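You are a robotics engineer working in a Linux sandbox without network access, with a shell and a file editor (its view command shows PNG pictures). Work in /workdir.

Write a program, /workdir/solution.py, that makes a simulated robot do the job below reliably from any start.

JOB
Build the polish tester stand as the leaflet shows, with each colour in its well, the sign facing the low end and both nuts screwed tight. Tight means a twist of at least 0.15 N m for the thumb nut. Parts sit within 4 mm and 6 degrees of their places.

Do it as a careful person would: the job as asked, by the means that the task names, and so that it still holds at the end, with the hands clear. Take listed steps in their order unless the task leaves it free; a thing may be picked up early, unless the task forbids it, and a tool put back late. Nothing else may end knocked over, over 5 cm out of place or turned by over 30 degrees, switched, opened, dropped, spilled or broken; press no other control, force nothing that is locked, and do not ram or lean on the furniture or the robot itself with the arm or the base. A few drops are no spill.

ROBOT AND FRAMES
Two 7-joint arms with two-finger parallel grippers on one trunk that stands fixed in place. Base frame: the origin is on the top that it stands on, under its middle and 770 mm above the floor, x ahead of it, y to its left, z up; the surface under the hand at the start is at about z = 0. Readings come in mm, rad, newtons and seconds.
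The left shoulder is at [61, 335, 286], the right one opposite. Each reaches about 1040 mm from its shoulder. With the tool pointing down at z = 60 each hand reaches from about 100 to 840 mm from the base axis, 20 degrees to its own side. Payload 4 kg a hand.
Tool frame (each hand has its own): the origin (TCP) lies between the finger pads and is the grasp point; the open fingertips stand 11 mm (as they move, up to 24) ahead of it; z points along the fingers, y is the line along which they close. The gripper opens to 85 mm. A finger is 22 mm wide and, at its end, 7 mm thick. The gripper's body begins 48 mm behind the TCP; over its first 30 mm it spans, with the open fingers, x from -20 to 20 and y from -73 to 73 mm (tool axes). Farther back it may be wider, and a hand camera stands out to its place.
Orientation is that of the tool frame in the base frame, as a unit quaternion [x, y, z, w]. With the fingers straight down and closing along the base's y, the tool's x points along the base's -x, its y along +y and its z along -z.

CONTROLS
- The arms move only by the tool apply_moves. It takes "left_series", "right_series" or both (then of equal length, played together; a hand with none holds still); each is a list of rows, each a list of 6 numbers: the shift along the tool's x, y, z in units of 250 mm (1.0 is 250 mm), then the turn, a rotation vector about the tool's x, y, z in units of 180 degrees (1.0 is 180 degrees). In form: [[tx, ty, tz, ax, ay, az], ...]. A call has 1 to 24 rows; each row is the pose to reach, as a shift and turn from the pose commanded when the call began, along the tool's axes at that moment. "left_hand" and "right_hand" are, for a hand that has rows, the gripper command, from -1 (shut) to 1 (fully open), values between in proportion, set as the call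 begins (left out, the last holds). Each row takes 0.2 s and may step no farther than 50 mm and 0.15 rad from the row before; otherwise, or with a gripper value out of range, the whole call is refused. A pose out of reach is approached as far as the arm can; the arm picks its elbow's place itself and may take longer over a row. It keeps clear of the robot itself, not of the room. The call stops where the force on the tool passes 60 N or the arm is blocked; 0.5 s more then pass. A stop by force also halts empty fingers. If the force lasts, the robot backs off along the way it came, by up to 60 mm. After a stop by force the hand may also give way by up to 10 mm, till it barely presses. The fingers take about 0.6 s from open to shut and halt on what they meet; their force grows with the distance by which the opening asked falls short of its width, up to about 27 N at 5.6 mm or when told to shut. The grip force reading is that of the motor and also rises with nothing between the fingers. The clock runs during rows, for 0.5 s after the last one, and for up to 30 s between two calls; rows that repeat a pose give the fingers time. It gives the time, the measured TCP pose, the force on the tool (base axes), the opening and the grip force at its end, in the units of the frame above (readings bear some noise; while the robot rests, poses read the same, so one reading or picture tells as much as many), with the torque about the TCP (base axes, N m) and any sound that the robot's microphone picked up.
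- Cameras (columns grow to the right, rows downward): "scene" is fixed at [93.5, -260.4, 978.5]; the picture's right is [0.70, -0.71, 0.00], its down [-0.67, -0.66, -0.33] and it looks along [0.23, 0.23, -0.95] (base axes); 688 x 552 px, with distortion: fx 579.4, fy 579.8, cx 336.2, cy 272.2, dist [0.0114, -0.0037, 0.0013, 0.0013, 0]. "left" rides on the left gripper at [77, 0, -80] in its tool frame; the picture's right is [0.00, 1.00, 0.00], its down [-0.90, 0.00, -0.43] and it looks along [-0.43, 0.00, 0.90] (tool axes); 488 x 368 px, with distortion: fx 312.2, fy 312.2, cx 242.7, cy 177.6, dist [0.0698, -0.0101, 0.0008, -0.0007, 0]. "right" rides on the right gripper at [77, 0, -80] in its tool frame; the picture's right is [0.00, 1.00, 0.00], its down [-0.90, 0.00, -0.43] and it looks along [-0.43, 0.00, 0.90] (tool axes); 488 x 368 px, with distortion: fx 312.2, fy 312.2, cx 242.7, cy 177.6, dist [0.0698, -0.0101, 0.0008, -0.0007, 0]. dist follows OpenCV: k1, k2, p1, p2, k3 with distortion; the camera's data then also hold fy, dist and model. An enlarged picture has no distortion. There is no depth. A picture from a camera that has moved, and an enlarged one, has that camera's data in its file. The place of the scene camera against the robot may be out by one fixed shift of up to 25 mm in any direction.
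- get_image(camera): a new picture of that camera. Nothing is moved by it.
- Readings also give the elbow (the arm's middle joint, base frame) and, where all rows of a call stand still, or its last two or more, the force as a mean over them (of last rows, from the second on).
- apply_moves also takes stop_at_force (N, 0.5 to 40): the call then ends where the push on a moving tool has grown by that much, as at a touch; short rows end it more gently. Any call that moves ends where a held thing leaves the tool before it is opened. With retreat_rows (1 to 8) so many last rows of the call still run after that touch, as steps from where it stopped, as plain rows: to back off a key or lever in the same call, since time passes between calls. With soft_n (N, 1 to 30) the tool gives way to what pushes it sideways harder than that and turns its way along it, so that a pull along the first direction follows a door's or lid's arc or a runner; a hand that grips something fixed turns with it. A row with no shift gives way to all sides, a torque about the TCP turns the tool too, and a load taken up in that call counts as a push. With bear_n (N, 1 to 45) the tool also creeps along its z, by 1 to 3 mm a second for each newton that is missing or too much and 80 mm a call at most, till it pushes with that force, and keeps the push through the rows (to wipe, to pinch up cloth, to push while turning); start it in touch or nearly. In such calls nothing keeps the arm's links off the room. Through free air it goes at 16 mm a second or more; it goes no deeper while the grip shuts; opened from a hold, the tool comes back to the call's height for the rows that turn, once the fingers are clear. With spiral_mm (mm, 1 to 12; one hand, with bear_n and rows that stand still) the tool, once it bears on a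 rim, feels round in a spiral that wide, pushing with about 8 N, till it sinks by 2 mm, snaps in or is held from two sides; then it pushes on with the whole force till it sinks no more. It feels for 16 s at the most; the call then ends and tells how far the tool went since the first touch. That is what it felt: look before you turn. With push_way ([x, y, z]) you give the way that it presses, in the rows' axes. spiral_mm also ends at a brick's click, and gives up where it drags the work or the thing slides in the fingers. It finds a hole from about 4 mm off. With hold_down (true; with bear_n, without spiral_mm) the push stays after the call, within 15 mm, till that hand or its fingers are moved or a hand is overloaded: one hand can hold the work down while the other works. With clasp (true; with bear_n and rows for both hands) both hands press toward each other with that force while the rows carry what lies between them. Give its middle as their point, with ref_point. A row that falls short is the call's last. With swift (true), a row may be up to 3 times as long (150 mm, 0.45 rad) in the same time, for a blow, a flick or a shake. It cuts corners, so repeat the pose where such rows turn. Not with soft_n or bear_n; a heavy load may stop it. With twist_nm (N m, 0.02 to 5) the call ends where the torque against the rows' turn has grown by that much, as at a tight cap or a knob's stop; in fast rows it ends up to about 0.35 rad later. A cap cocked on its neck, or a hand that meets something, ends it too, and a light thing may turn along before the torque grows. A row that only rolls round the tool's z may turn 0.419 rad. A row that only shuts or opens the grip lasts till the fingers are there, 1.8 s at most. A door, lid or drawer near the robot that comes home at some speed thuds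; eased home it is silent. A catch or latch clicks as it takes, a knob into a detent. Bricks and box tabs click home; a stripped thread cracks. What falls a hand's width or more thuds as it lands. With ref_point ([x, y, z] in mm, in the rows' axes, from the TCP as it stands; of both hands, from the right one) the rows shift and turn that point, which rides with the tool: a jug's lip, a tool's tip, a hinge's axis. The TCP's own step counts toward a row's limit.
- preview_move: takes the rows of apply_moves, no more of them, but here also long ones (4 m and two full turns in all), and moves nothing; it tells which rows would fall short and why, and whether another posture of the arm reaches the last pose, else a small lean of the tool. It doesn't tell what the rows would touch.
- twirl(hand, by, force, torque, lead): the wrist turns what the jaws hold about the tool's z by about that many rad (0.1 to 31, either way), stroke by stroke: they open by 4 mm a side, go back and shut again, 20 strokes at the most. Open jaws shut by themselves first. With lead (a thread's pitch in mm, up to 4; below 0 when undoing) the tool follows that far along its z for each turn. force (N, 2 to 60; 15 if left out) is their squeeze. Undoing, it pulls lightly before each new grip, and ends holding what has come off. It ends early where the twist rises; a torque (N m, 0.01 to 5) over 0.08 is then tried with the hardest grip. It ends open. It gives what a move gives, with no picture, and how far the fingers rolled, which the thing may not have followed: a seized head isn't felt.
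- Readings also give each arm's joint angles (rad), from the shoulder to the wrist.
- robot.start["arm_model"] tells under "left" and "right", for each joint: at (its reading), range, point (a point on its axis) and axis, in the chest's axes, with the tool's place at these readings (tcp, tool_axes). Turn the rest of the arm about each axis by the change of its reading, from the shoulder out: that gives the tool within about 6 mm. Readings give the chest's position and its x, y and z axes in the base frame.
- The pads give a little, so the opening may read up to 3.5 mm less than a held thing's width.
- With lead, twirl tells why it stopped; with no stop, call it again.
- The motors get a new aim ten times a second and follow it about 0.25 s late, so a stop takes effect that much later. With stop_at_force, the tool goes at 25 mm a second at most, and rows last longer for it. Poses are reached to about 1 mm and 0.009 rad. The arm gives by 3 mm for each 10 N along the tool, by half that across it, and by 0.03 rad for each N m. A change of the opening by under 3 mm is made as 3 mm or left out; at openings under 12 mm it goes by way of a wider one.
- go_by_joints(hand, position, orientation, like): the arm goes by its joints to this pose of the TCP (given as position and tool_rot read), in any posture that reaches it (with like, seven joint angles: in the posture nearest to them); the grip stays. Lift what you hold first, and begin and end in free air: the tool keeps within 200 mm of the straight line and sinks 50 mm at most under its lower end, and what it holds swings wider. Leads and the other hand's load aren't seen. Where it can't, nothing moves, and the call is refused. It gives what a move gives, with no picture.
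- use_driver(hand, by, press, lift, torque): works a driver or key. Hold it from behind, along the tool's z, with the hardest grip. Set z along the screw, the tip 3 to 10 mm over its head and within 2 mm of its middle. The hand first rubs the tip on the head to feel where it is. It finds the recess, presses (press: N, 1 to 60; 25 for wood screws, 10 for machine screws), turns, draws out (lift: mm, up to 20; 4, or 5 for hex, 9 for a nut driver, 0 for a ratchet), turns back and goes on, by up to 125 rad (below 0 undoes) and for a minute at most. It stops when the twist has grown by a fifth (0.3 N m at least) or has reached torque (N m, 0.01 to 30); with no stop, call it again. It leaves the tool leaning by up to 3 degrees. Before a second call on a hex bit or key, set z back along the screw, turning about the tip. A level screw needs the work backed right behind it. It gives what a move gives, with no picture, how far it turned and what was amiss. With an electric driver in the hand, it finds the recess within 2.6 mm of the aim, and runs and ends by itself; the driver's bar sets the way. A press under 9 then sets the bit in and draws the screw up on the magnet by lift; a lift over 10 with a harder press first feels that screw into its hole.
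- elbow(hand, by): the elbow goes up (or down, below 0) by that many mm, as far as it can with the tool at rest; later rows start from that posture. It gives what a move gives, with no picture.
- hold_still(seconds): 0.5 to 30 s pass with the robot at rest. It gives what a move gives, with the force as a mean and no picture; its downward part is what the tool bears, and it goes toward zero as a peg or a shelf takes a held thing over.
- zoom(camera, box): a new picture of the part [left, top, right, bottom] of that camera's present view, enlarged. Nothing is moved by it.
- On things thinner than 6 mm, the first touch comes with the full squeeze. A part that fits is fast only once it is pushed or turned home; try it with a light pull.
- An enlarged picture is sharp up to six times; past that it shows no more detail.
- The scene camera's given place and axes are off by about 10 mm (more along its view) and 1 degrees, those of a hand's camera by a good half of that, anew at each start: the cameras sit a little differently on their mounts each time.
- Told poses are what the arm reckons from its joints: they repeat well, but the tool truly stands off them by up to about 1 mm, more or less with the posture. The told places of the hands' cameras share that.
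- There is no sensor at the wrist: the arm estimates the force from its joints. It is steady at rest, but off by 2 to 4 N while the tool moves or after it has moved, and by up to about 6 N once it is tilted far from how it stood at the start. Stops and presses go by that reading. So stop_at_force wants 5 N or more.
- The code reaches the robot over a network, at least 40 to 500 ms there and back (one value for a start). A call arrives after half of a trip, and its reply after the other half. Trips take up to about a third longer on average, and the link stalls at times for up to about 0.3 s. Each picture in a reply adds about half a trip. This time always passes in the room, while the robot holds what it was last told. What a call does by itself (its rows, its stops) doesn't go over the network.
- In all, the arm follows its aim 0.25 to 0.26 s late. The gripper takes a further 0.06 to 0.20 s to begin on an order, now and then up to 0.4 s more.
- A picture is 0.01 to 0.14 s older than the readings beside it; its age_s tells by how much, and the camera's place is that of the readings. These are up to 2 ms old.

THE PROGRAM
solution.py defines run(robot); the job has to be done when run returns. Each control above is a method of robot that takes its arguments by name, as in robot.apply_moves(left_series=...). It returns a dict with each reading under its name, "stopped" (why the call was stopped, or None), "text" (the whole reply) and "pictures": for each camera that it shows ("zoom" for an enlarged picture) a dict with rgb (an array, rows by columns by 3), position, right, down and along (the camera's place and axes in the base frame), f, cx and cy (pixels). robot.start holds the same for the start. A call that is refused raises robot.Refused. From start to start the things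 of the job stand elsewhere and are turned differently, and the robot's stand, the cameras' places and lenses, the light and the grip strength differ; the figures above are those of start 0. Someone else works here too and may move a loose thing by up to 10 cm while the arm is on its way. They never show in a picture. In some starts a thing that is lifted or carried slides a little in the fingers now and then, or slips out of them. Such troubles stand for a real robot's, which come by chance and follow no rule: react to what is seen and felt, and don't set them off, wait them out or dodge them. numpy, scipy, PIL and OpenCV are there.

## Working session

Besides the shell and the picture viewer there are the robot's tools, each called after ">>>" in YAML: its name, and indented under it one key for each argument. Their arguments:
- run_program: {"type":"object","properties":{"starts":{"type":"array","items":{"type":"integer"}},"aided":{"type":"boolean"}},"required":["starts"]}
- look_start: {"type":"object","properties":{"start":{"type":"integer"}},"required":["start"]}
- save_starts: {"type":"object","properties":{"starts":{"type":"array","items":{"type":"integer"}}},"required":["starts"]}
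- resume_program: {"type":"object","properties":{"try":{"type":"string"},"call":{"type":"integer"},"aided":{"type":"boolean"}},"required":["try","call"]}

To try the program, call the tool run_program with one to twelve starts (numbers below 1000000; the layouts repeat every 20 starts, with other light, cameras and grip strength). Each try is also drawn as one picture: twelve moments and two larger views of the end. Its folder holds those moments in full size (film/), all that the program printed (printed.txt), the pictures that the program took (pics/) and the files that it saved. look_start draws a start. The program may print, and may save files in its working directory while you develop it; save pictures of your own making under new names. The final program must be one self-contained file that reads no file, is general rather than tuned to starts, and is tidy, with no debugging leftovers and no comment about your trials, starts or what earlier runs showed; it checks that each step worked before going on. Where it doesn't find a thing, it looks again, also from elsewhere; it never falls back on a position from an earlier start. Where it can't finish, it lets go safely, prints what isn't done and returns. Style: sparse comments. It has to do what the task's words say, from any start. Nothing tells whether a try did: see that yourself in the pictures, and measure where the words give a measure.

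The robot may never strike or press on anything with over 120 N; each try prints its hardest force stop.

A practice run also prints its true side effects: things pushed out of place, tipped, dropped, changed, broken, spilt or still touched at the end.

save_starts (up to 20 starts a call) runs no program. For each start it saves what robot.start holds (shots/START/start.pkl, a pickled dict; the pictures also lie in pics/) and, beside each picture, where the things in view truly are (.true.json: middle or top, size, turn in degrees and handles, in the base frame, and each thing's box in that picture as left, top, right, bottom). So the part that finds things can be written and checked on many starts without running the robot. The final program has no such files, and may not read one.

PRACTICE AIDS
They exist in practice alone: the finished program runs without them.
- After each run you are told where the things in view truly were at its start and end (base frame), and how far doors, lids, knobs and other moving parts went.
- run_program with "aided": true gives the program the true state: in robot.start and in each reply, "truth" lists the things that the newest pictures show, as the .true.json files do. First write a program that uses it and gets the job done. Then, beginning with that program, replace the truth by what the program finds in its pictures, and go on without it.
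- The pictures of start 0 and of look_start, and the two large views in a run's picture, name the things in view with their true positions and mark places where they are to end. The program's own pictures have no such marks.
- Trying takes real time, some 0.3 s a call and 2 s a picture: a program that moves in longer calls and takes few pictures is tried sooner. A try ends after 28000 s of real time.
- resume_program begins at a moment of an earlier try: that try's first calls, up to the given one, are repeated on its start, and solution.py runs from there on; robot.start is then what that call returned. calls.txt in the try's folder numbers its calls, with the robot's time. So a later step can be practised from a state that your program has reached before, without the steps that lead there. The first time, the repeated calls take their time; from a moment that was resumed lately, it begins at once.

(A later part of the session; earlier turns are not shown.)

```bash
cd /workdir; cat src/e_scene.py
```

```text
# ---------------------------------------------------------------- what stands where

COLOURS = (("red", "orange", "yellow"), ("green", "blue", "purple"))     # front and back row, left to right from the gold strip
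TABLE_LO, TABLE_HI, CELL = np.array([40.0, -640.0]), np.array([700.0, 620.0]), 10.0


def sight_base(view, like):
    """The base as one picture alone shows it near a pose, or None."""
    near = like[:2, 3]
    _, T = search([view], [Body(BASE, UPRIGHT, "brown")], heading(like) + rad(np.arange(-12, 13, 2.0)), near - 45, near + 45, count=1)[0]
    base = Body(BASE, T)
    toward = pose(base.middle, turn(swing_to(UP, unit(view.T[:3, 3] - base.middle))))
    snap([view], [base], toward, lattice((14, 1.4), (14, 1.4), (32, 4), yaw=(3, 1.5)))
    snap([view], [base], toward, lattice((3, 0.75), (3, 0.75), (9, 3), yaw=(2, 0.5)))
    fit([view], [base], [Freedom([base], base.T, 10, 2)], reaches=(2, 1))
    snap([view], [base], base.T, lattice((12, 0.6), (12, 0.6)))
    fit([view], [base], [Freedom([base], base.T, 10, 2)], reaches=(2, 1, 0.5))
    share, count = agreement([view], base)
    return base if share > 0.5 and count > 300 else None


class Scene:
    def __init__(self):
        self.base = Body(BASE, None, "brown", "base")
        self.leaflet = Body(LEAFLET, None, "white", "leaflet")
        self.boards = [Body(shape, None, "board", "board") for shape in BOARDS]
        self.parts = [Body(TRAY, None, "pink", "tray") for _ in range(2)] + [Body(SIGN, None, "black", "sign")]
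        self.parts += [Body(BOTTLE, None, c, c + " tester") for row in COLOURS for c in row]
        self.parts += [Body(SIDE, None, "white", "side") for _ in range(2)] + [Body(BRACE, None, "white", "brace")]
        self.parts += [Body(NUT, None, "gold", "nut") for _ in range(2)]
        self.stand, self.racks, self.bare = [self.base], [], None
        self.order = self.read_leaflet()

    def read_leaflet(self):
        """Gives each part its slot and the bodies that take it. Returns the parts in the order of the leaflet's steps."""
        sides, trays, testers = self.of(SIDE), self.of(TRAY), {p.colour: p for p in self.of(BOTTLE)}
        both = [(side, np.array([x, 0, 0])) for side, x in zip(sides, (-SPAN, SPAN))]
        steps = [(side, at(p[0], 0, FLOOR_Z), []) for side, p in both]
        steps += [(self.of(BRACE)[0], at(0, NOTCH_Y, FLOOR_Z + NOTCH_Z - 8.2), both)]
        steps += [(tray, at(0, y, FLOOR_Z + z), both) for tray, y, z in zip(trays, PEG_Y, STEP_Z)]
        steps += [(testers[colour], at(x, y, FLOOR_Z + z + WELL_Z), [(tray, np.zeros(3))])
                  for row, tray, y, z in zip(COLOURS, trays, PEG_Y, STEP_Z) for colour, x in zip(row, WELLS)]
        steps += [(self.of(SIGN)[0], at(0, POST_Y, FLOOR_Z + POST_Z), both)]
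        steps += [(nut, at(p[0], POST_Y, FLOOR_Z + POST_Z + 8), [(side, np.zeros(3))]) for nut, (side, p) in zip(self.of(NUT), both)]
        for part, slot, mates in steps:
            part.slot, part.mates = slot, mates
        return [step[0] for step in steps]

    def todo(self):
        return [part for part in self.order if part not in self.stand]

    @property
    def centre(self):
        """The middle of the space that the stand takes."""
        return np.r_[(300, 0) if self.base.T is None else self.base.T[:2, 3], 105]

    def of(self, shape):
        return [p for p in self.parts if p.shape is shape]

    def known(self, *but):
        """The things above board height whose places are known."""
        return [b for b in [self.base, self.leaflet, *self.parts] if b.T is not None and b not in but]

    def fixtures(self):
        """What the hands must keep away from at any height: the robot's posts and whatever borders the work place."""
        out = [Body(MAST, UPRIGHT), Body(SHOULDER_POST, at(60, 330)), Body(SHOULDER_POST, at(60, -330))]
        y = self.centre[1] + np.array([-365, 365])
        if all(b.T is not None for b in self.boards):
            y = np.concatenate([b.points[:, 1] for b in self.boards])
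        out += [Body(CLUTTER, at(y=y.max())), Body(CLUTTER, at(y=y.min()) @ rz(np.pi))]
        out += [Body(SHELF, at(y=y.max() + 600)), Body(SHELF, at(y=y.min() - 485))]
        if self.leaflet.T is not None:
            top = place(self.leaflet.T, (0, 320, 0))
            out += [self.leaflet, Body(WALL, at(top[0] + 10, top[1]) @ rz(-QUARTER))]
        return out

    def obstacles(self, *but):
        return self.known(self.leaflet, *but) + self.racks + [b for b in self.boards if b.T is not None] + self.fixtures()

    def ground(self, p):
        """The height of the top under point p."""
        on_board = any(b.T is not None and b.shape.distance(place(inv(b.T), [p[0], p[1], 4])) < 3 for b in self.boards)
        return BOARD_Z if on_board else 0.0

    def is_resting(self, body):
        """Whether a body lies flat on the table or a board, in one of its usual ways."""
        usual = any(abs(abs(body.T[2, :3]) @ abs(rest[2, :3]) - 1) < (0.02 if body.shape is SIDE else 0.004) for rest in RESTS[body.shape])
        return usual and body.heights[0] < BOARD_Z + 4

    # ---- loose things

    def settle(self, body, views, others):
        """Fits a body that lies about where it is thought to. Returns how well its edges agree."""
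        level, slack = body.T[2, 2] > 0.95 and self.is_resting(body), 6 + body.shape.radius / 6
        if body.shape is SIDE and level:
            snap(views, [body], body.T, lattice((7, 1), (7, 1.4), pitch=(10, 1), yaw=(2, 2)), others)
            freedom = body.T, (4, 4, 0.7), (0.5, 3, 3)
        else:
            spin = (0, 1) if abs(body.T[2, 2]) > 0.95 and body.shape in ROUND else (min(12, 450 / body.shape.radius), 70 / body.shape.radius)
            snap(views, [body], body.frame, lattice((slack, 1), (slack, 1), yaw=spin), others)
            freedom = body.frame, (4, 4, 0.7 if level else 2.5), (1.5, 1.5, 4) if level else 5
        fit(views, [body], [Freedom([body], *freedom)], others, (2, 1, 0.5))
        if body.shape not in ROUND:
            snap(views, [body], body.T, lattice(**{"y" if body.shape is SIDE else "x": (slack, 0.4)}), others)
            fit(views, [body], [Freedom([body], body.frame, 0.5, 0.3)], others, (1, 0.5))
        share, count = agreement(views, body, others)
        return share * count / (count + 10)

    def locate(self, body, views, lo=TABLE_LO, hi=TABLE_HI):
        """Looks for a body between lo and hi and sets its pose if it is there."""
        shape, found, sure = body.shape, [], 0.33
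        others = self.known(body, self.leaflet)
        hiding = self.known(body) if body.colour == "white" else [b for b in others if b is not self.base]
        for k, rest in enumerate([UPRIGHT] if shape is NUT else RESTS[shape]):
            T = resting(shape, rest)
            trial = Body(shape, at(z=BOARD_Z / 2) @ T, body.colour)
            found += [(score * (0.85 if k else 1), motion @ T)
                      for score, motion in search(views, [trial], headings_for(shape, T), lo, hi, hiding, count=3)]
        found = sorted((f for f in found if self.is_possible(place(f[1], shape.middle))), key=lambda f: -f[0])
        for score, T in found[:5]:
            if score > max(0.7 * found[0][0], 0.15):
                trial = Body(shape, at(z=self.ground(place(T, shape.middle))) @ T)
                if shape in (TRAY, SIGN, BRACE):
                    snap(views, [trial], trial.T, lattice((50, 1.5), (5, 1.2), (5, 1.2) if abs(T[2, 2]) < 0.5 else (0, 1)), others)
                merit = np.sqrt(score * self.settle(trial, views, others))
                if merit > sure:
                    body.T, sure = trial.T, merit

    def is_possible(self, p):
        """Whether a loose thing can have its middle at p: not behind the leaflet, nor inside the base or a fixture."""
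        if self.leaflet.T is not None:
            x, _, z = place(inv(self.leaflet.T), p)
            if z < 5 and abs(x) < 260:
                return False
        return all(b.gap_to([p]) > 0 for b in [self.base, *self.fixtures()])

    def rediscover(self, part, views, near):
        """Finds a part that may lie in any way near a point, on or against other things, from pictures taken all round it."""
        others, part.T, sure = self.known(part, self.leaflet), None, 0.42
        self.locate(part, views, near[:2] - 150, near[:2] + 150)
        poses = [] if part.T is None else [part.T]
        part.T = None
        if np.linalg.norm((self.seat(part)[:3, 3] - near)[:2]) < 120:
            poses.append(self.seat(part))
        for T in poses + guess_poses(views, part, self.known(part) + self.racks, near):
            trial = Body(part.shape, T, part.colour)
            for reach in (8, 3):
                snap(views, [trial], trial.frame, lattice(*[(reach, reach / 6)] * 3), others)
                fit(views, [trial], [Freedom([trial], trial.frame, 4, 6)], others, (reach / 2, reach / 3, 1, 0.7))
            shown = [presence(view, trial, others) for view in views]
            merit = likeness(views, trial, others, 0.8) * min(1, 0.5 + 2 * np.mean([p for p in shown if p is not None] or [0]))
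            if merit > sure and self.is_possible(trial.middle):
                part.T, sure = trial.T, merit + 0.03

    def study(self, part, views):
        """Tries the ways in which a part may rest where it was seen. The last picture is a close one. Returns how well it agrees."""
        shape, others, eye = part.shape, self.known(part, self.leaflet), views[0].T[:3, 3]
        if not self.is_resting(part):
            fit(views, [part], [Freedom([part], part.frame, 2, 2)], others, (2.5, 1.5, 0.8, 0.5))
            return agreement(views[-1:], part, others, 0.8)[0]
        poses = [part.T]
        if shape is NUT:
            poses += [at(*part.middle[:2]) @ rz(a) @ resting(NUT, rest) for rest in RESTS[NUT]
                      for a in (rad(np.arange(0, 360, 20)) if abs(rest[2, 2]) < 0.5 else [0])]
        trials = []
        for T in poses:
            trial = Body(shape, T)
            for level in (0, BOARD_Z):
                ray = part.middle - eye
                height = trial.middle[2] - trial.heights[0] + level
                shifted = Body(shape, at(*(eye + ray * (height - eye[2]) / ray[2] - trial.middle)) @ T)
                odd = level != self.ground(shifted.middle)
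                trials.append((self.settle(shifted, views, others) * (0.85 if odd else 1), shifted))
        best = max(trials, key=lambda t: t[0])[1]
        fit(views[-1:], [best], [Freedom([best], best.frame, (2, 2, 0.2), (0.3, 0.3, 2))], others, (1.5, 0.8, 0.5))
        part.T = best.T
        return agreement(views[-1:], best, others)[0]

    def refit(self, part, views, frame, way):
        """Fits a part that may have slid, mostly one way, and turned in the x-z plane of a frame. Returns how well its edges agree."""
        others, best, found = self.known(part, self.leaflet), 0, part.T
        slope, step = way @ frame[:3, :3] * (1, 0, 1), min(2.0, 50 / part.shape.radius)
        pitches = (0, -10, 10, -20, 20) if part.shape in ROUND else (0, -5, 5, -10, 10, -16, 16, -24, 24)
        starts = sorted(((far, pitch) for far in (0, 13, 26) for pitch in pitches), key=lambda start: start[0] / 2.5 + abs(start[1]))
        for k, (far, pitch) in enumerate([(0, 0)] + starts):
            trial = Body(part.shape, moved(frame, [*far * slope, 0, rad(pitch), 0]) @ part.T)
            if k:
                snap(views, [trial], frame, lattice(x=(16, 1), z=(9, 1), pitch=(5, step)), others)
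                snap(views, [trial], frame, lattice(x=(3, 0.5), z=(3, 0.5), pitch=(3, step / 2)), others)
            fit(views, [trial], [Freedom([trial], frame, (2, 0.7, 2), (0.5, 1.5, 0.5))], others, (1.5, 1, 0.6, 0.5))
            slide = place(trial.T @ inv(part.T), frame[:3, 3]) - frame[:3, 3]
            doubt = 0.03 * (k > 0) + 0.002 * abs(pitch) + 0.003 * np.linalg.norm(slide) + 0.004 * max(0, -slide @ way)
            share = likeness(views, trial, others) - doubt
            if share > max(best, 0.3):
                best, found = share, trial.T
            if k and best > (0.66 if k < 8 else 0.56):
                break
        part.T = found
        return best

    def locate_group(self, members, views, headings, lo=TABLE_LO, hi=TABLE_HI):
        """Looks for bodies that stand in a fixed way to each other, given as (body, pose in the group). Tells if they were found."""
        others, sure = self.known(*(b for b, _ in members)), 0.25
        group = [Body(b.shape, T, b.colour) for b, T in members]
        for score, motion in search(views, group, headings, lo, hi, others, 5.0, 3):
            trial = [Body(b.shape, motion @ b.T) for b in group]
            snap(views, trial, trial[0].frame, lattice((14, 1.4), (14, 1.4), yaw=(3, 0.75)), others)
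            fit(views, trial, [Freedom(trial, trial[0].frame, (4, 4, 0.7), (0.2, 0.2, 3))], others, (2, 1))
            merit = np.sqrt(max(score, 0) * np.mean([agreement(views, b, others + trial, 1.0)[0] for b in trial]))
            if merit > sure:
                sure = merit
                for (body, _), found in zip(members, trial):
                    body.T = found.T
        return sure > 0.25

    def find_all(self, views):
        """Finds whatever has no place yet."""
        if self.leaflet.T is None:
            self.locate_group([(self.leaflet, resting(LEAFLET, rx(rad(55))))], views, rad(np.arange(-120, -59, 2.0)), (500, -400), (850, 400))
        for board, shape, places in zip(self.boards, (BRACE, SIDE), ([(0, 34)], [(40, 40), (95, 40)])):
            racked = [(part, at(*xy, BOARD_Z)) for part, xy in zip(self.of(shape), places)]
            if board.T is None and self.locate_group([(board, UPRIGHT), *racked], views, rad(np.arange(0, 360, 4.0))):
                self.racks += [Body(RACKS[shape], board.T @ T) for _, T in racked]
        for part in self.parts:
            if part.T is None:
                self.locate(part, views)

    def update(self, view, held=None):
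        """Looks again for each loose part in view that isn't where it was."""
        for part in self.parts:
            if part.T is not None and part not in (held, *self.stand):
                shown = presence(view, part, self.known(part, self.leaflet))
                if shown is not None and shown < 0.12:
                    part.forget()
        for part in self.parts:
            if part.T is None and part.last is not None:
                self.locate(part, [view], part.last[:2] - 140, part.last[:2] + 140)

    def map_table(self, views):
        """Notes how far each cell of the table is from anything that the pictures don't show as bare wood."""
        evidence = Evidence(views, TABLE_LO, TABLE_HI, CELL, self.known())
        bare = evidence.level("wood", 0) + evidence.level("board", 0) > 0.6
        self.bare = CELL * cv2.distanceTransform(np.pad(bare.astype(np.uint8), 1), cv2.DIST_L2, 3)[1:-1, 1:-1]

    def spots_for(self, part):
        """Poses in which a part could be left on a free piece of a board or of the table, the best first."""
        P = np.dstack([TABLE_LO + CELL * np.indices(self.bare.shape)[::-1].transpose(1, 2, 0), 0 * self.bare])
        gaps = lambda bodies, z: np.min([b.shape.distance(carry(inv(b.T), P + z * UP)) for b in bodies if b.T is not None] + [0 * self.bare + 70], 0)
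        things, off_board = self.known(part) + self.racks + self.fixtures(), gaps(self.boards, BOARD_Z / 2)
        room, spots = np.minimum(gaps(things, 14), gaps(things, 45)), []
        levels = {BOARD_Z: np.where(off_board < -3, room, 0), 0.0: np.min([room, off_board + 15, self.bare - 10], 0)}
        for rest in STANCES[part.shape]:
            turns = [0] if part.shape in ROUND and rest is UPRIGHT else rad(np.arange(0, 360, 30))
            for T in [rz(a) @ resting(part.shape, rest) for a in turns]:
                outline = cv2.convexHull(np.rint(carry(T, part.shape.edges[:, 0])[:, :2] / CELL + 12).astype(np.int32))
                footprint = cv2.fillConvexPoly(np.zeros((25, 25), np.uint8), outline, 1)
                fits = np.array([cv2.erode(level.astype(np.float32), footprint, borderValue=0) for level in levels.values()])
                merit = np.where(fits.max(0) > 20, fits.max(0) - 0.08 * np.linalg.norm(P - self.base.middle, axis=2), -np.inf)
                for _ in range(3 if len(turns) > 1 else 7):
                    cell = np.unravel_index(merit.argmax(), merit.shape)
                    if np.isfinite(merit[cell]):
                        spots.append((merit[cell] + 100 * (rest is UPRIGHT), at(*P[cell][:2], list(levels)[fits[:, cell[0], cell[1]].argmax()]) @ T))
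                    merit[np.linalg.norm(P - P[cell], axis=2) < 130] = -np.inf
        return [T for _, T in sorted(spots, key=lambda spot: -spot[0])]

    # ---- the stand

    def set_stand(self):
        """Sets the base level on the table and each fitted part in its slot."""
        T = at(*self.base.T[:2, 3]) @ rz(heading(self.base.T))
        for body in self.stand:
            body.T = T @ body.slot

    def fit_stand(self, views, slack):
        """Fits the stand, each part of it with a little play. Returns how well the edges agree, or None if few are in view."""
        others = self.known(self.leaflet, *self.stand)
        self.set_stand()
        snap(views, self.stand, self.base.frame, lattice((slack, slack / 10), (slack, slack / 10), yaw=(slack / 3, slack / 12)), others)
        play = [Freedom([b], b.T, (0.4, 0.4, 0.15), (0.1, 0.5 if b.shape is SIDE else 0.1, 0.2)) for b in self.stand[1:]]
        fit(views, self.stand, [Freedom(self.stand, self.base.frame, (3, 3, 0.8), (0.15, 0.15, 1.5)), *play], others, (2, 1, 0.6, 0.5))
        return self.stand_agreement(views, 80)

    def stand_agreement(self, views, least):
        shares, counts = np.array([agreement(views, b, self.known(self.leaflet)) for b in self.stand]).T
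        return shares @ counts / counts.sum() if counts.sum() > least else None

    def line_up(self, view):
        """Corrects the pose of a far camera by how the stand lies in its picture. Tells if the picture is fit for use."""
        others, trial = self.known(self.leaflet, *self.stand), [Body(b.shape, b.T) for b in self.stand]
        toward = pose(self.base.middle + 60 * UP, view.T[:3, :3])
        snap([view], trial, toward, lattice((9, 0.6), (9, 0.6)), others)
        view.T = self.base.T @ inv(trial[0].T) @ view.T
        fit([view], self.stand, [Freedom([view], toward, 2, 0.15)], others, (1.5, 1, 0.7))
        return (self.stand_agreement([view], 15) or 0) > 0.35

    def follow_stand(self, view):
        """Finds the stand again in a wide picture, also if it has been moved. Tells if that worked."""
        before = self.base.T
        for _ in range(2):
            shown = self.fit_stand([view], 9.0)
            colour = presence(view, self.base, self.known(self.leaflet, *self.stand))
            if shown is not None and shown > (0.42 if colour is None or colour > 0.2 else 0.6):
                return True
            near, headings = before[:2, 3], heading(before) + rad(np.arange(-60, 61, 3.0))
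            self.locate_group([(b, b.slot) for b in self.stand], [view], headings, near - 140, near + 140)
        self.base.T = before
        self.set_stand()
        return False

    def seat(self, part):
        """Where a part belongs, going by the bodies that take it."""
        T = self.base.T @ part.slot
        offsets = [place(inv(T) @ mate.T @ inv(mate.slot) @ part.slot, p) - p for mate, p in part.mates if mate in self.stand]
        if not offsets:
            return T
        swing = (offsets[-1][1] - offsets[0][1]) / (2 * SPAN)
        return T @ at(*np.mean(offsets, 0)[:2]) @ rz(swing)

    def is_home(self, part):
        """Whether a part sits in its place. A nut may still be high on its stud; once turned, it would lift the stand with it."""
        if part.T is None:
            return False
        D = np.abs(part.points - carry(nearest_twin(part.shape, self.seat(part), part.T), part.shape.edges[:, 0])).max(0)
        return all(D < (40 if part.strokes else (3.5, 3.5, 12 if part.shape is NUT else 3.5)))

    def is_loose(self, part):
        return part.T is not None and part not in self.stand and not self.is_home(part)

    def is_in_the_way(self, part):
        """Whether a part lies loose on the stand."""
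        return self.is_loose(part) and (np.abs(carry(inv(self.base.T), part.points)[:, :2]) < (95, 78)).all(1).any()

    def is_pinned(self, part):
        """Whether a part fitted later holds this one down."""
        return any(b.gap_to(part.points + 4 * UP) < -1 for b in self.order[self.order.index(part) + 1:] if self.is_home(b))

    def neighbour(self, part):
        """The loose part nearest to one, if it is close enough to keep a hand from it."""
        gaps = {p: p.gap_to(part.points) for p in self.parts if p is not part and self.is_loose(p)}
        return min((p for p in gaps if gaps[p] < 50), key=gaps.get, default=None)

    def verify(self, part, views):
        """Counts a part to the stand if the pictures show it in its place. If they don't, it is loose or lost. Tells which."""
        seat = part.T = self.seat(part)
        others, seated = self.known(part, self.leaflet), Body(part.shape, seat)
        fit(views, [seated], [Freedom([seated], seated.frame, 0.4, 0.15)], others, (1.5, 1, 0.6, 0.5))
        share = self.refit(part, views, part.frame @ pose(R=seat[:3, :3]) @ rz(QUARTER * (part.shape is SIDE)), UP)
        if likeness(views, seated, others) > share - 0.06:
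            part.T = seated.T
        shown = [p for p in (presence(view, part, others) for view in views) if p is not None]
        coloured = max(shown or [1]) > 0.1 or (share > 0.6 and part.shape is not BOTTLE)
        fitted = share > 0.35 and coloured and self.is_home(part) and part.T[2, 3] < seat[2, 3] + 3
        self.stand = [b for b in self.stand if b is not part] + [part] * bool(fitted)
        if fitted:
            part.T = seat
        elif share < 0.5 or not coloured:
            part.forget()
        return fitted
```

```bash
cd /workdir; sed -n 258,312p src/h_job.py; cat src/a_geom.py src/g_plan.py
```

```text
        for k in 2 * sorted((0, 1), key=lambda k: faces[k][0, 1] + 3 * faces[k][2, 1]):
            arm = self.nearer(sign.middle)
            view = self.behold(arm, sign.middle, 330, sign.points, along=0.6 * faces[k][:3, 1] - UP, aim=-0.05)
            trial = Body(SIGN, faces[k])
            if self.scene.settle(trial, [view], self.scene.known(sign, self.scene.leaflet)) < 0.3:
                sign.forget()
                raise Setback("it isn't where it was")
            if place(inv(trial.T), view.T[:3, 3])[1] < -40 and lettering(view, trial.T) > 35:
                sign.T = trial.T
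                return
        raise Setback("its lettering wasn't seen")

    def both_views(self, arm, points):
        """Close pictures of some points at the stand from the working hand and the watching one. The stand is fitted to them."""
        own = arm.look(points, 25.0)
        shown = self.scene.fit_stand([own], 4.0)
        if shown is not None and shown < 0.3:
            raise Setback("the stand doesn't look as expected")
        far = arm.other.look(points, 35.0)
        arm.other.watching = self.scene.line_up(far)
        return [own, far] if arm.other.watching else [own]

    def inspect(self):
        """Looks the stand over from all sides. Parts that don't sit as they should no longer count as fitted."""
        scene = self.scene
        views = self.circle(scene.base.middle + 60 * UP, 440)
        if not scene.follow_stand(views[0]):
            self.find_stand(views[0].arm)
        views = [view for view in views if scene.line_up(view)] or views
        for part in scene.order[::-1]:
            if part in scene.stand and not scene.is_pinned(part) and not scene.verify(part, views):
                print(f"{part.name}: it doesn't sit in its place")


# ---------------------------------------------------------------- the job

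# How far above its seat a part meets what takes it.
ENTRY = {SIDE: 14.0, BRACE: 36.0, TRAY: 14.0, BOTTLE: 12.0, SIGN: 19.0, NUT: 11.0}
# How a side enters its slot, one end first: shift across and along, height of that end over the rim, slant in degrees.
LEAD_IN = [(0, 2.5, 3, 2), (0, 2.5, -0.5, 2), (0, 2.5, -2.5, 2)] + [(x, 2.5, -2.5, 2) for x in (2, 4, 2, 0, -2, -4, -2, 0, 1.5, 0)]
LEAD_IN += [(0, 0, -2.5, 2), (0, -1.5, -2.5, 2), (0, -1.5, -4.5, 2), (0, -1.5, -7, 2), (0, -1, -7, 1), (0, 0, -7, 0)]
STROKE, RUN_DOWN = rad(110), 24     # the roll of one stroke, and more strokes than a nut needs to come down


def shortfall(part, seat):
    """How far the higher end of a part is above its seat."""
    return (part.points - carry(seat, part.shape.edges[:, 0]))[:, 2].max()


def watch_axis(part, tool):
    """The direction from which a long part's slide between the fingers shows."""
    return None if part.shape in ROUND else unit(tool[:3, 1] * (1, 1, 0))


class Job(Looker):
from collections import Counter
from contextlib import suppress
from functools import cached_property, lru_cache

import cv2
import numpy as np
from scipy.ndimage import uniform_filter
from scipy.spatial.transform import Rotation
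from scipy.stats import qmc

HANDS = ("left", "right")
UP = np.array([0.0, 0.0, 1.0])
rad = np.radians


# ---------------------------------------------------------------- geometry

def unit(v):
    v = np.asarray(v, float)
    return v / (np.linalg.norm(v, axis=-1, keepdims=True) + 1e-12)


def wrap(a):
    return (a + np.pi) % (2 * np.pi) - np.pi


def pose(p=(0, 0, 0), R=np.eye(3)):
    T = np.eye(4)
    T[:3, :3], T[:3, 3] = R, p
    return T


def turn(w):
    return Rotation.from_rotvec(w).as_matrix()


def turn_of(R):
    return Rotation.from_matrix(R[..., :3, :3]).as_rotvec()


def rx(a):
    return pose(R=turn([a, 0, 0]))


def ry(a):
    return pose(R=turn([0, a, 0]))


def rz(a):
    return pose(R=turn([0, 0, a]))


def at(x=0.0, y=0.0, z=0.0):
    return pose((x, y, z))


def inv(T):
    return pose(-T[:3, :3].T @ T[:3, 3], T[:3, :3].T)


def carry(T, P):
    """Points P (n, 3) taken through one pose or a stack of poses."""
    return np.asarray(P, float) @ np.swapaxes(T[..., :3, :3], -1, -2) + T[..., None, :3, 3]


def place(T, p):
    return T[:3, :3] @ np.asarray(p, float) + T[:3, 3]


def heading(T):
    return np.arctan2(T[1, 0], T[0, 0])


def apart(A, B):
    """Distance (mm) and angle (rad) between two poses."""
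    return np.linalg.norm(A[:3, 3] - B[:3, 3]), np.linalg.norm(turn_of(A[:3, :3].T @ B[:3, :3]))


def between(A, B, s):
    w = turn_of(A[:3, :3].T @ B[:3, :3])
    return pose(A[:3, 3] * (1 - s) + B[:3, 3] * s, A[:3, :3] @ turn(w * s))


def swing_to(a, b):
    """The smallest turn, as a rotation vector, that takes direction a to direction b."""
    n = np.cross(a, b)
    return unit(n) * np.arctan2(np.linalg.norm(n, axis=-1), np.sum(a * b, axis=-1))[..., None]


DOWN = rx(np.pi)


# ---------------------------------------------------------------- choosing grips

BACK = 40.0          # the hand comes and goes along its fingers from this far
PLAY = 14.0          # the fingers open this much wider than what they take

# Where a part may be taken: a point between the pads, the closing axis, the width there,
# how far the fingertips may reach past the point (best first) and a price.
X, Y = np.eye(3)[:2]
HOLDS = {SIDE: [((0, POST_Y, 134), X, 10, [30, 23, 17], 0), ((0, 0, 54), X, 10, [8], 0.8),
                ((0, POST_Y, 90), Y, 24, [2, -2, -5], 1.5), ((0, POST_Y, 120), Y, 24, [2, -3.5], 2.0)],
         BRACE: [((x, 0, 22), Y, 8, [13], abs(x) / 80) for x in (0, -16, 16)] + [((x, 0, 17.5), UP, 35, [1.5, -3], 1) for x in (-25, 25)],
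         TRAY: [((x, 0, 7.5), Y, 44, [5, 2], abs(x) / 60) for x in (0, -22, 22)] + [((x, 0, 7.5), UP, 15, [0], 1) for x in (-22, 22)],
         SIGN: [((0, 0, 38), Y, 8, [14], 0), ((0, 0, 28), X, 80.4, [6, 3, -3], 1.5)],
         BOTTLE: [((0, 0, 58), Y, 18, [12, 5], 0), ((0, 0, 19), Y, 31, [10, 4], 0.7)],
         NUT: [((0, 0, 11), Y, 25.5, [4, 1, -2], 0)]}


def opening(width):
    return min(width + PLAY, 85.0)


@lru_cache
def grips_of(shape):
    """Tool poses in the part's frame, their widths and their prices."""
    grips = []
    for point, axis, width, depths, price in HOLDS[shape]:
        shut, wide = hand_balls(width + 1.6, width), hand_balls(opening(width), width)
        pad = np.array([(x - 10.5, width / 2 - 0.7, fingertip(width) - z - 0.5) for x in range(22) for z in range(36)])
        for rank, depth in enumerate(depths):
            for y in (axis, -axis):
                for a in rad(np.arange(-180, 180, 15)):
                    z = turn(y * a) @ (Y if axis is UP else -UP)
                    G = pose(point + z * (depth - fingertip(width)), np.c_[np.cross(y, z), y, z])
                    free = all((shape.distance(carry(G @ at(z=-back), B[:, :3])) - B[:, 3]).min() > 0.3
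                               for B, back in ((shut, 0), (wide, 0), (wide, 15)))
                    contact = np.sum(shape.distance(carry(G, pad)) < 0)
                    if free and contact > 8 + shape.radius / 3:
                        camera_behind = shape is SIDE and G[1, 0] > 0.5
                        grips.append((G, width, price + 0.25 * rank + 0.3 * abs(a) + 0.6 * camera_behind + max(0, 5 - contact / 9)))
    return tuple(np.array(column) for column in zip(*grips))


def clearance(P, radii, bodies):
    """How far balls at points P (..., 3) keep from the table and from the bodies."""
    radii = np.broadcast_to(radii, P.shape[:-1]).ravel()
    P = P.reshape(-1, 3)
    least = min((P[:, 2] - radii).min(), 60.0)
    for body in bodies:
        near = np.linalg.norm(P - body.middle, axis=1) - radii < body.shape.radius + least
        if near.any():
            least = min(least, (body.shape.distance(carry(inv(body.T), P[near])) - radii[near]).min())
    return least


def room_for(arm, poses, gap, width, bodies):
    """How far the hand and the forearm keep from everything at these poses. The bulky parts must keep 3 mm more."""
    poses, B = np.array(poses), hand_balls(gap, width)
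    P = np.concatenate([carry(poses, B[:, :3]), arm.limb(poses)[:, :6]], 1)
    return clearance(P, np.r_[B[:, 3] + 3 * (B[:, 3] > 10), np.full(6, 55)], bodies)


def stations(T):
    """The poses that a hand passes as it takes a thing or leaves it."""
    return np.array([T, T @ at(z=-BACK), at(z=45) @ T, T @ at(z=-BACK / 2), at(z=20) @ T, at(z=90) @ T, at(z=50) @ T @ at(z=-BACK)])


def twins(shape, T):
    """Poses that look the same as T, as far as they offer other grips."""
    if shape not in ROUND:
        return [T] if shape in (SIDE, SIGN) else [T, T @ rz(np.pi)]
    if abs(T[2, 2]) > 0.95:
        return [T @ rz(a) for a in rad(np.arange(0, 180, 15))]
    return [T @ rz(np.arctan2(T[2, 1], T[2, 0]))]


class Leg:
    """One pick and place: the part is taken at start and left at end, which is its seat or a spot on the table."""

    def __init__(self, arm, G, width, start, end, final):
        self.arm, self.G, self.width, self.start, self.end, self.final = arm, G, width, start, end, final
        self.doubted = False

    def abandon(self):
        """The part is now to be put down on any free spot."""
        self.final, self.end = False, None


def plan(arms, shape, source, goals, spots, bodies, whim, allowed=None):
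    """The first leg of the cheapest way from source to one of the goals, which may lead over one or two of the spots. None if there is no way."""
    G, widths, prices = grips_of(shape)
    groups = [twins(shape, source), [twin for T in goals for twin in twins(shape, T)]] + [twins(shape, T) for T in spots]
    owner = np.concatenate([[k] * len(group) for k, group in enumerate(groups)]).astype(int)
    placings = np.array([T for group in groups for T in group])
    tools = placings[None] @ G[:, None]
    B = hand_balls(40.0, 20.0)
    B = B[B[:, 3] > 10]
    lowest = (tools[..., 2, :3] @ B[:, :3].T - B[:, 3]).min(-1) + tools[..., 2, 3]
    tilt = np.arccos(np.clip(-tools[..., 2, 2], -1, 1))
    cost = []
    for arm in arms:
        slack = np.min([arm.solve(T)[1] for T in (tools, tools @ at(z=-BACK), at(z=45) @ tools)], 0)
        ease = tilt ** 2 + 0.6 * tilt + 0.06 / (np.abs(slack) + 0.04) + 0.8 * (arm.solve(at(z=170) @ tools)[1] < 0)
        cost.append(np.where((slack > 0) & (lowest > 3) & (tilt < 1.6), ease, np.inf))
    cost = np.array(cost)
    if allowed is not None:
        cost[:, :, owner == 1] += np.where(allowed(G), 0, np.inf)[:, None]
    price = prices + np.array([[0.15 * arm.watching] for arm in arms]) + whim(2, 1) + whim(2, len(G))
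    checked = np.zeros(cost.shape, bool)
    for _ in range(900):
        total, stops = cheapest(cost, owner, price, len(groups))
        if not np.isfinite(total):
            return None
        fresh = [s for s in stops if not checked[s]]
        if not fresh:
            (h, g, start), (_, _, end) = stops[:2]
            return Leg(arms[h], G[g], widths[g], placings[start], placings[end], owner[end] == 1)
        for h, g, k in fresh:
            room = room_for(arms[h], stations(tools[g, k]), opening(widths[g]), widths[g], bodies)
            cost[h, g, k] += 1.2 / room if room > 0.8 else np.inf
            checked[h, g, k] = True
    return None


def cheapest(cost, owner, price, count):
    """The cheapest chain of grips from group 0 to group 1 of the placings, as (price, [(hand, grip, placing), ...])."""
    flat, price = cost.reshape(-1, cost.shape[2]), price.ravel()
    reach, trail, best = np.r_[0, np.full(count - 1, np.inf)], [[] for _ in range(count)], (np.inf, [])
    for _ in range(3 if count > 2 else 1):
        taking = flat + reach[owner]
        taken = taking.argmin(1)
        leaving = (taking.min(1) + price)[:, None] + flat
        grip, value = leaving.argmin(0), leaving.min(0)
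        reach, before, trail = np.full(count, np.inf), trail, [[] for _ in range(count)]
        for k in np.argsort(-value):
            if np.isfinite(value[k]) and owner[k] > 0:
                hand, g = divmod(grip[k], cost.shape[1])
                reach[owner[k]] = value[k]
                trail[owner[k]] = before[owner[taken[grip[k]]]] + [(hand, g, taken[grip[k]]), (hand, g, k)]
        best = min(best, (reach[1], trail[1]), key=lambda way: way[0])
        reach[1] = np.inf
        reach += 2.0
    return best
```

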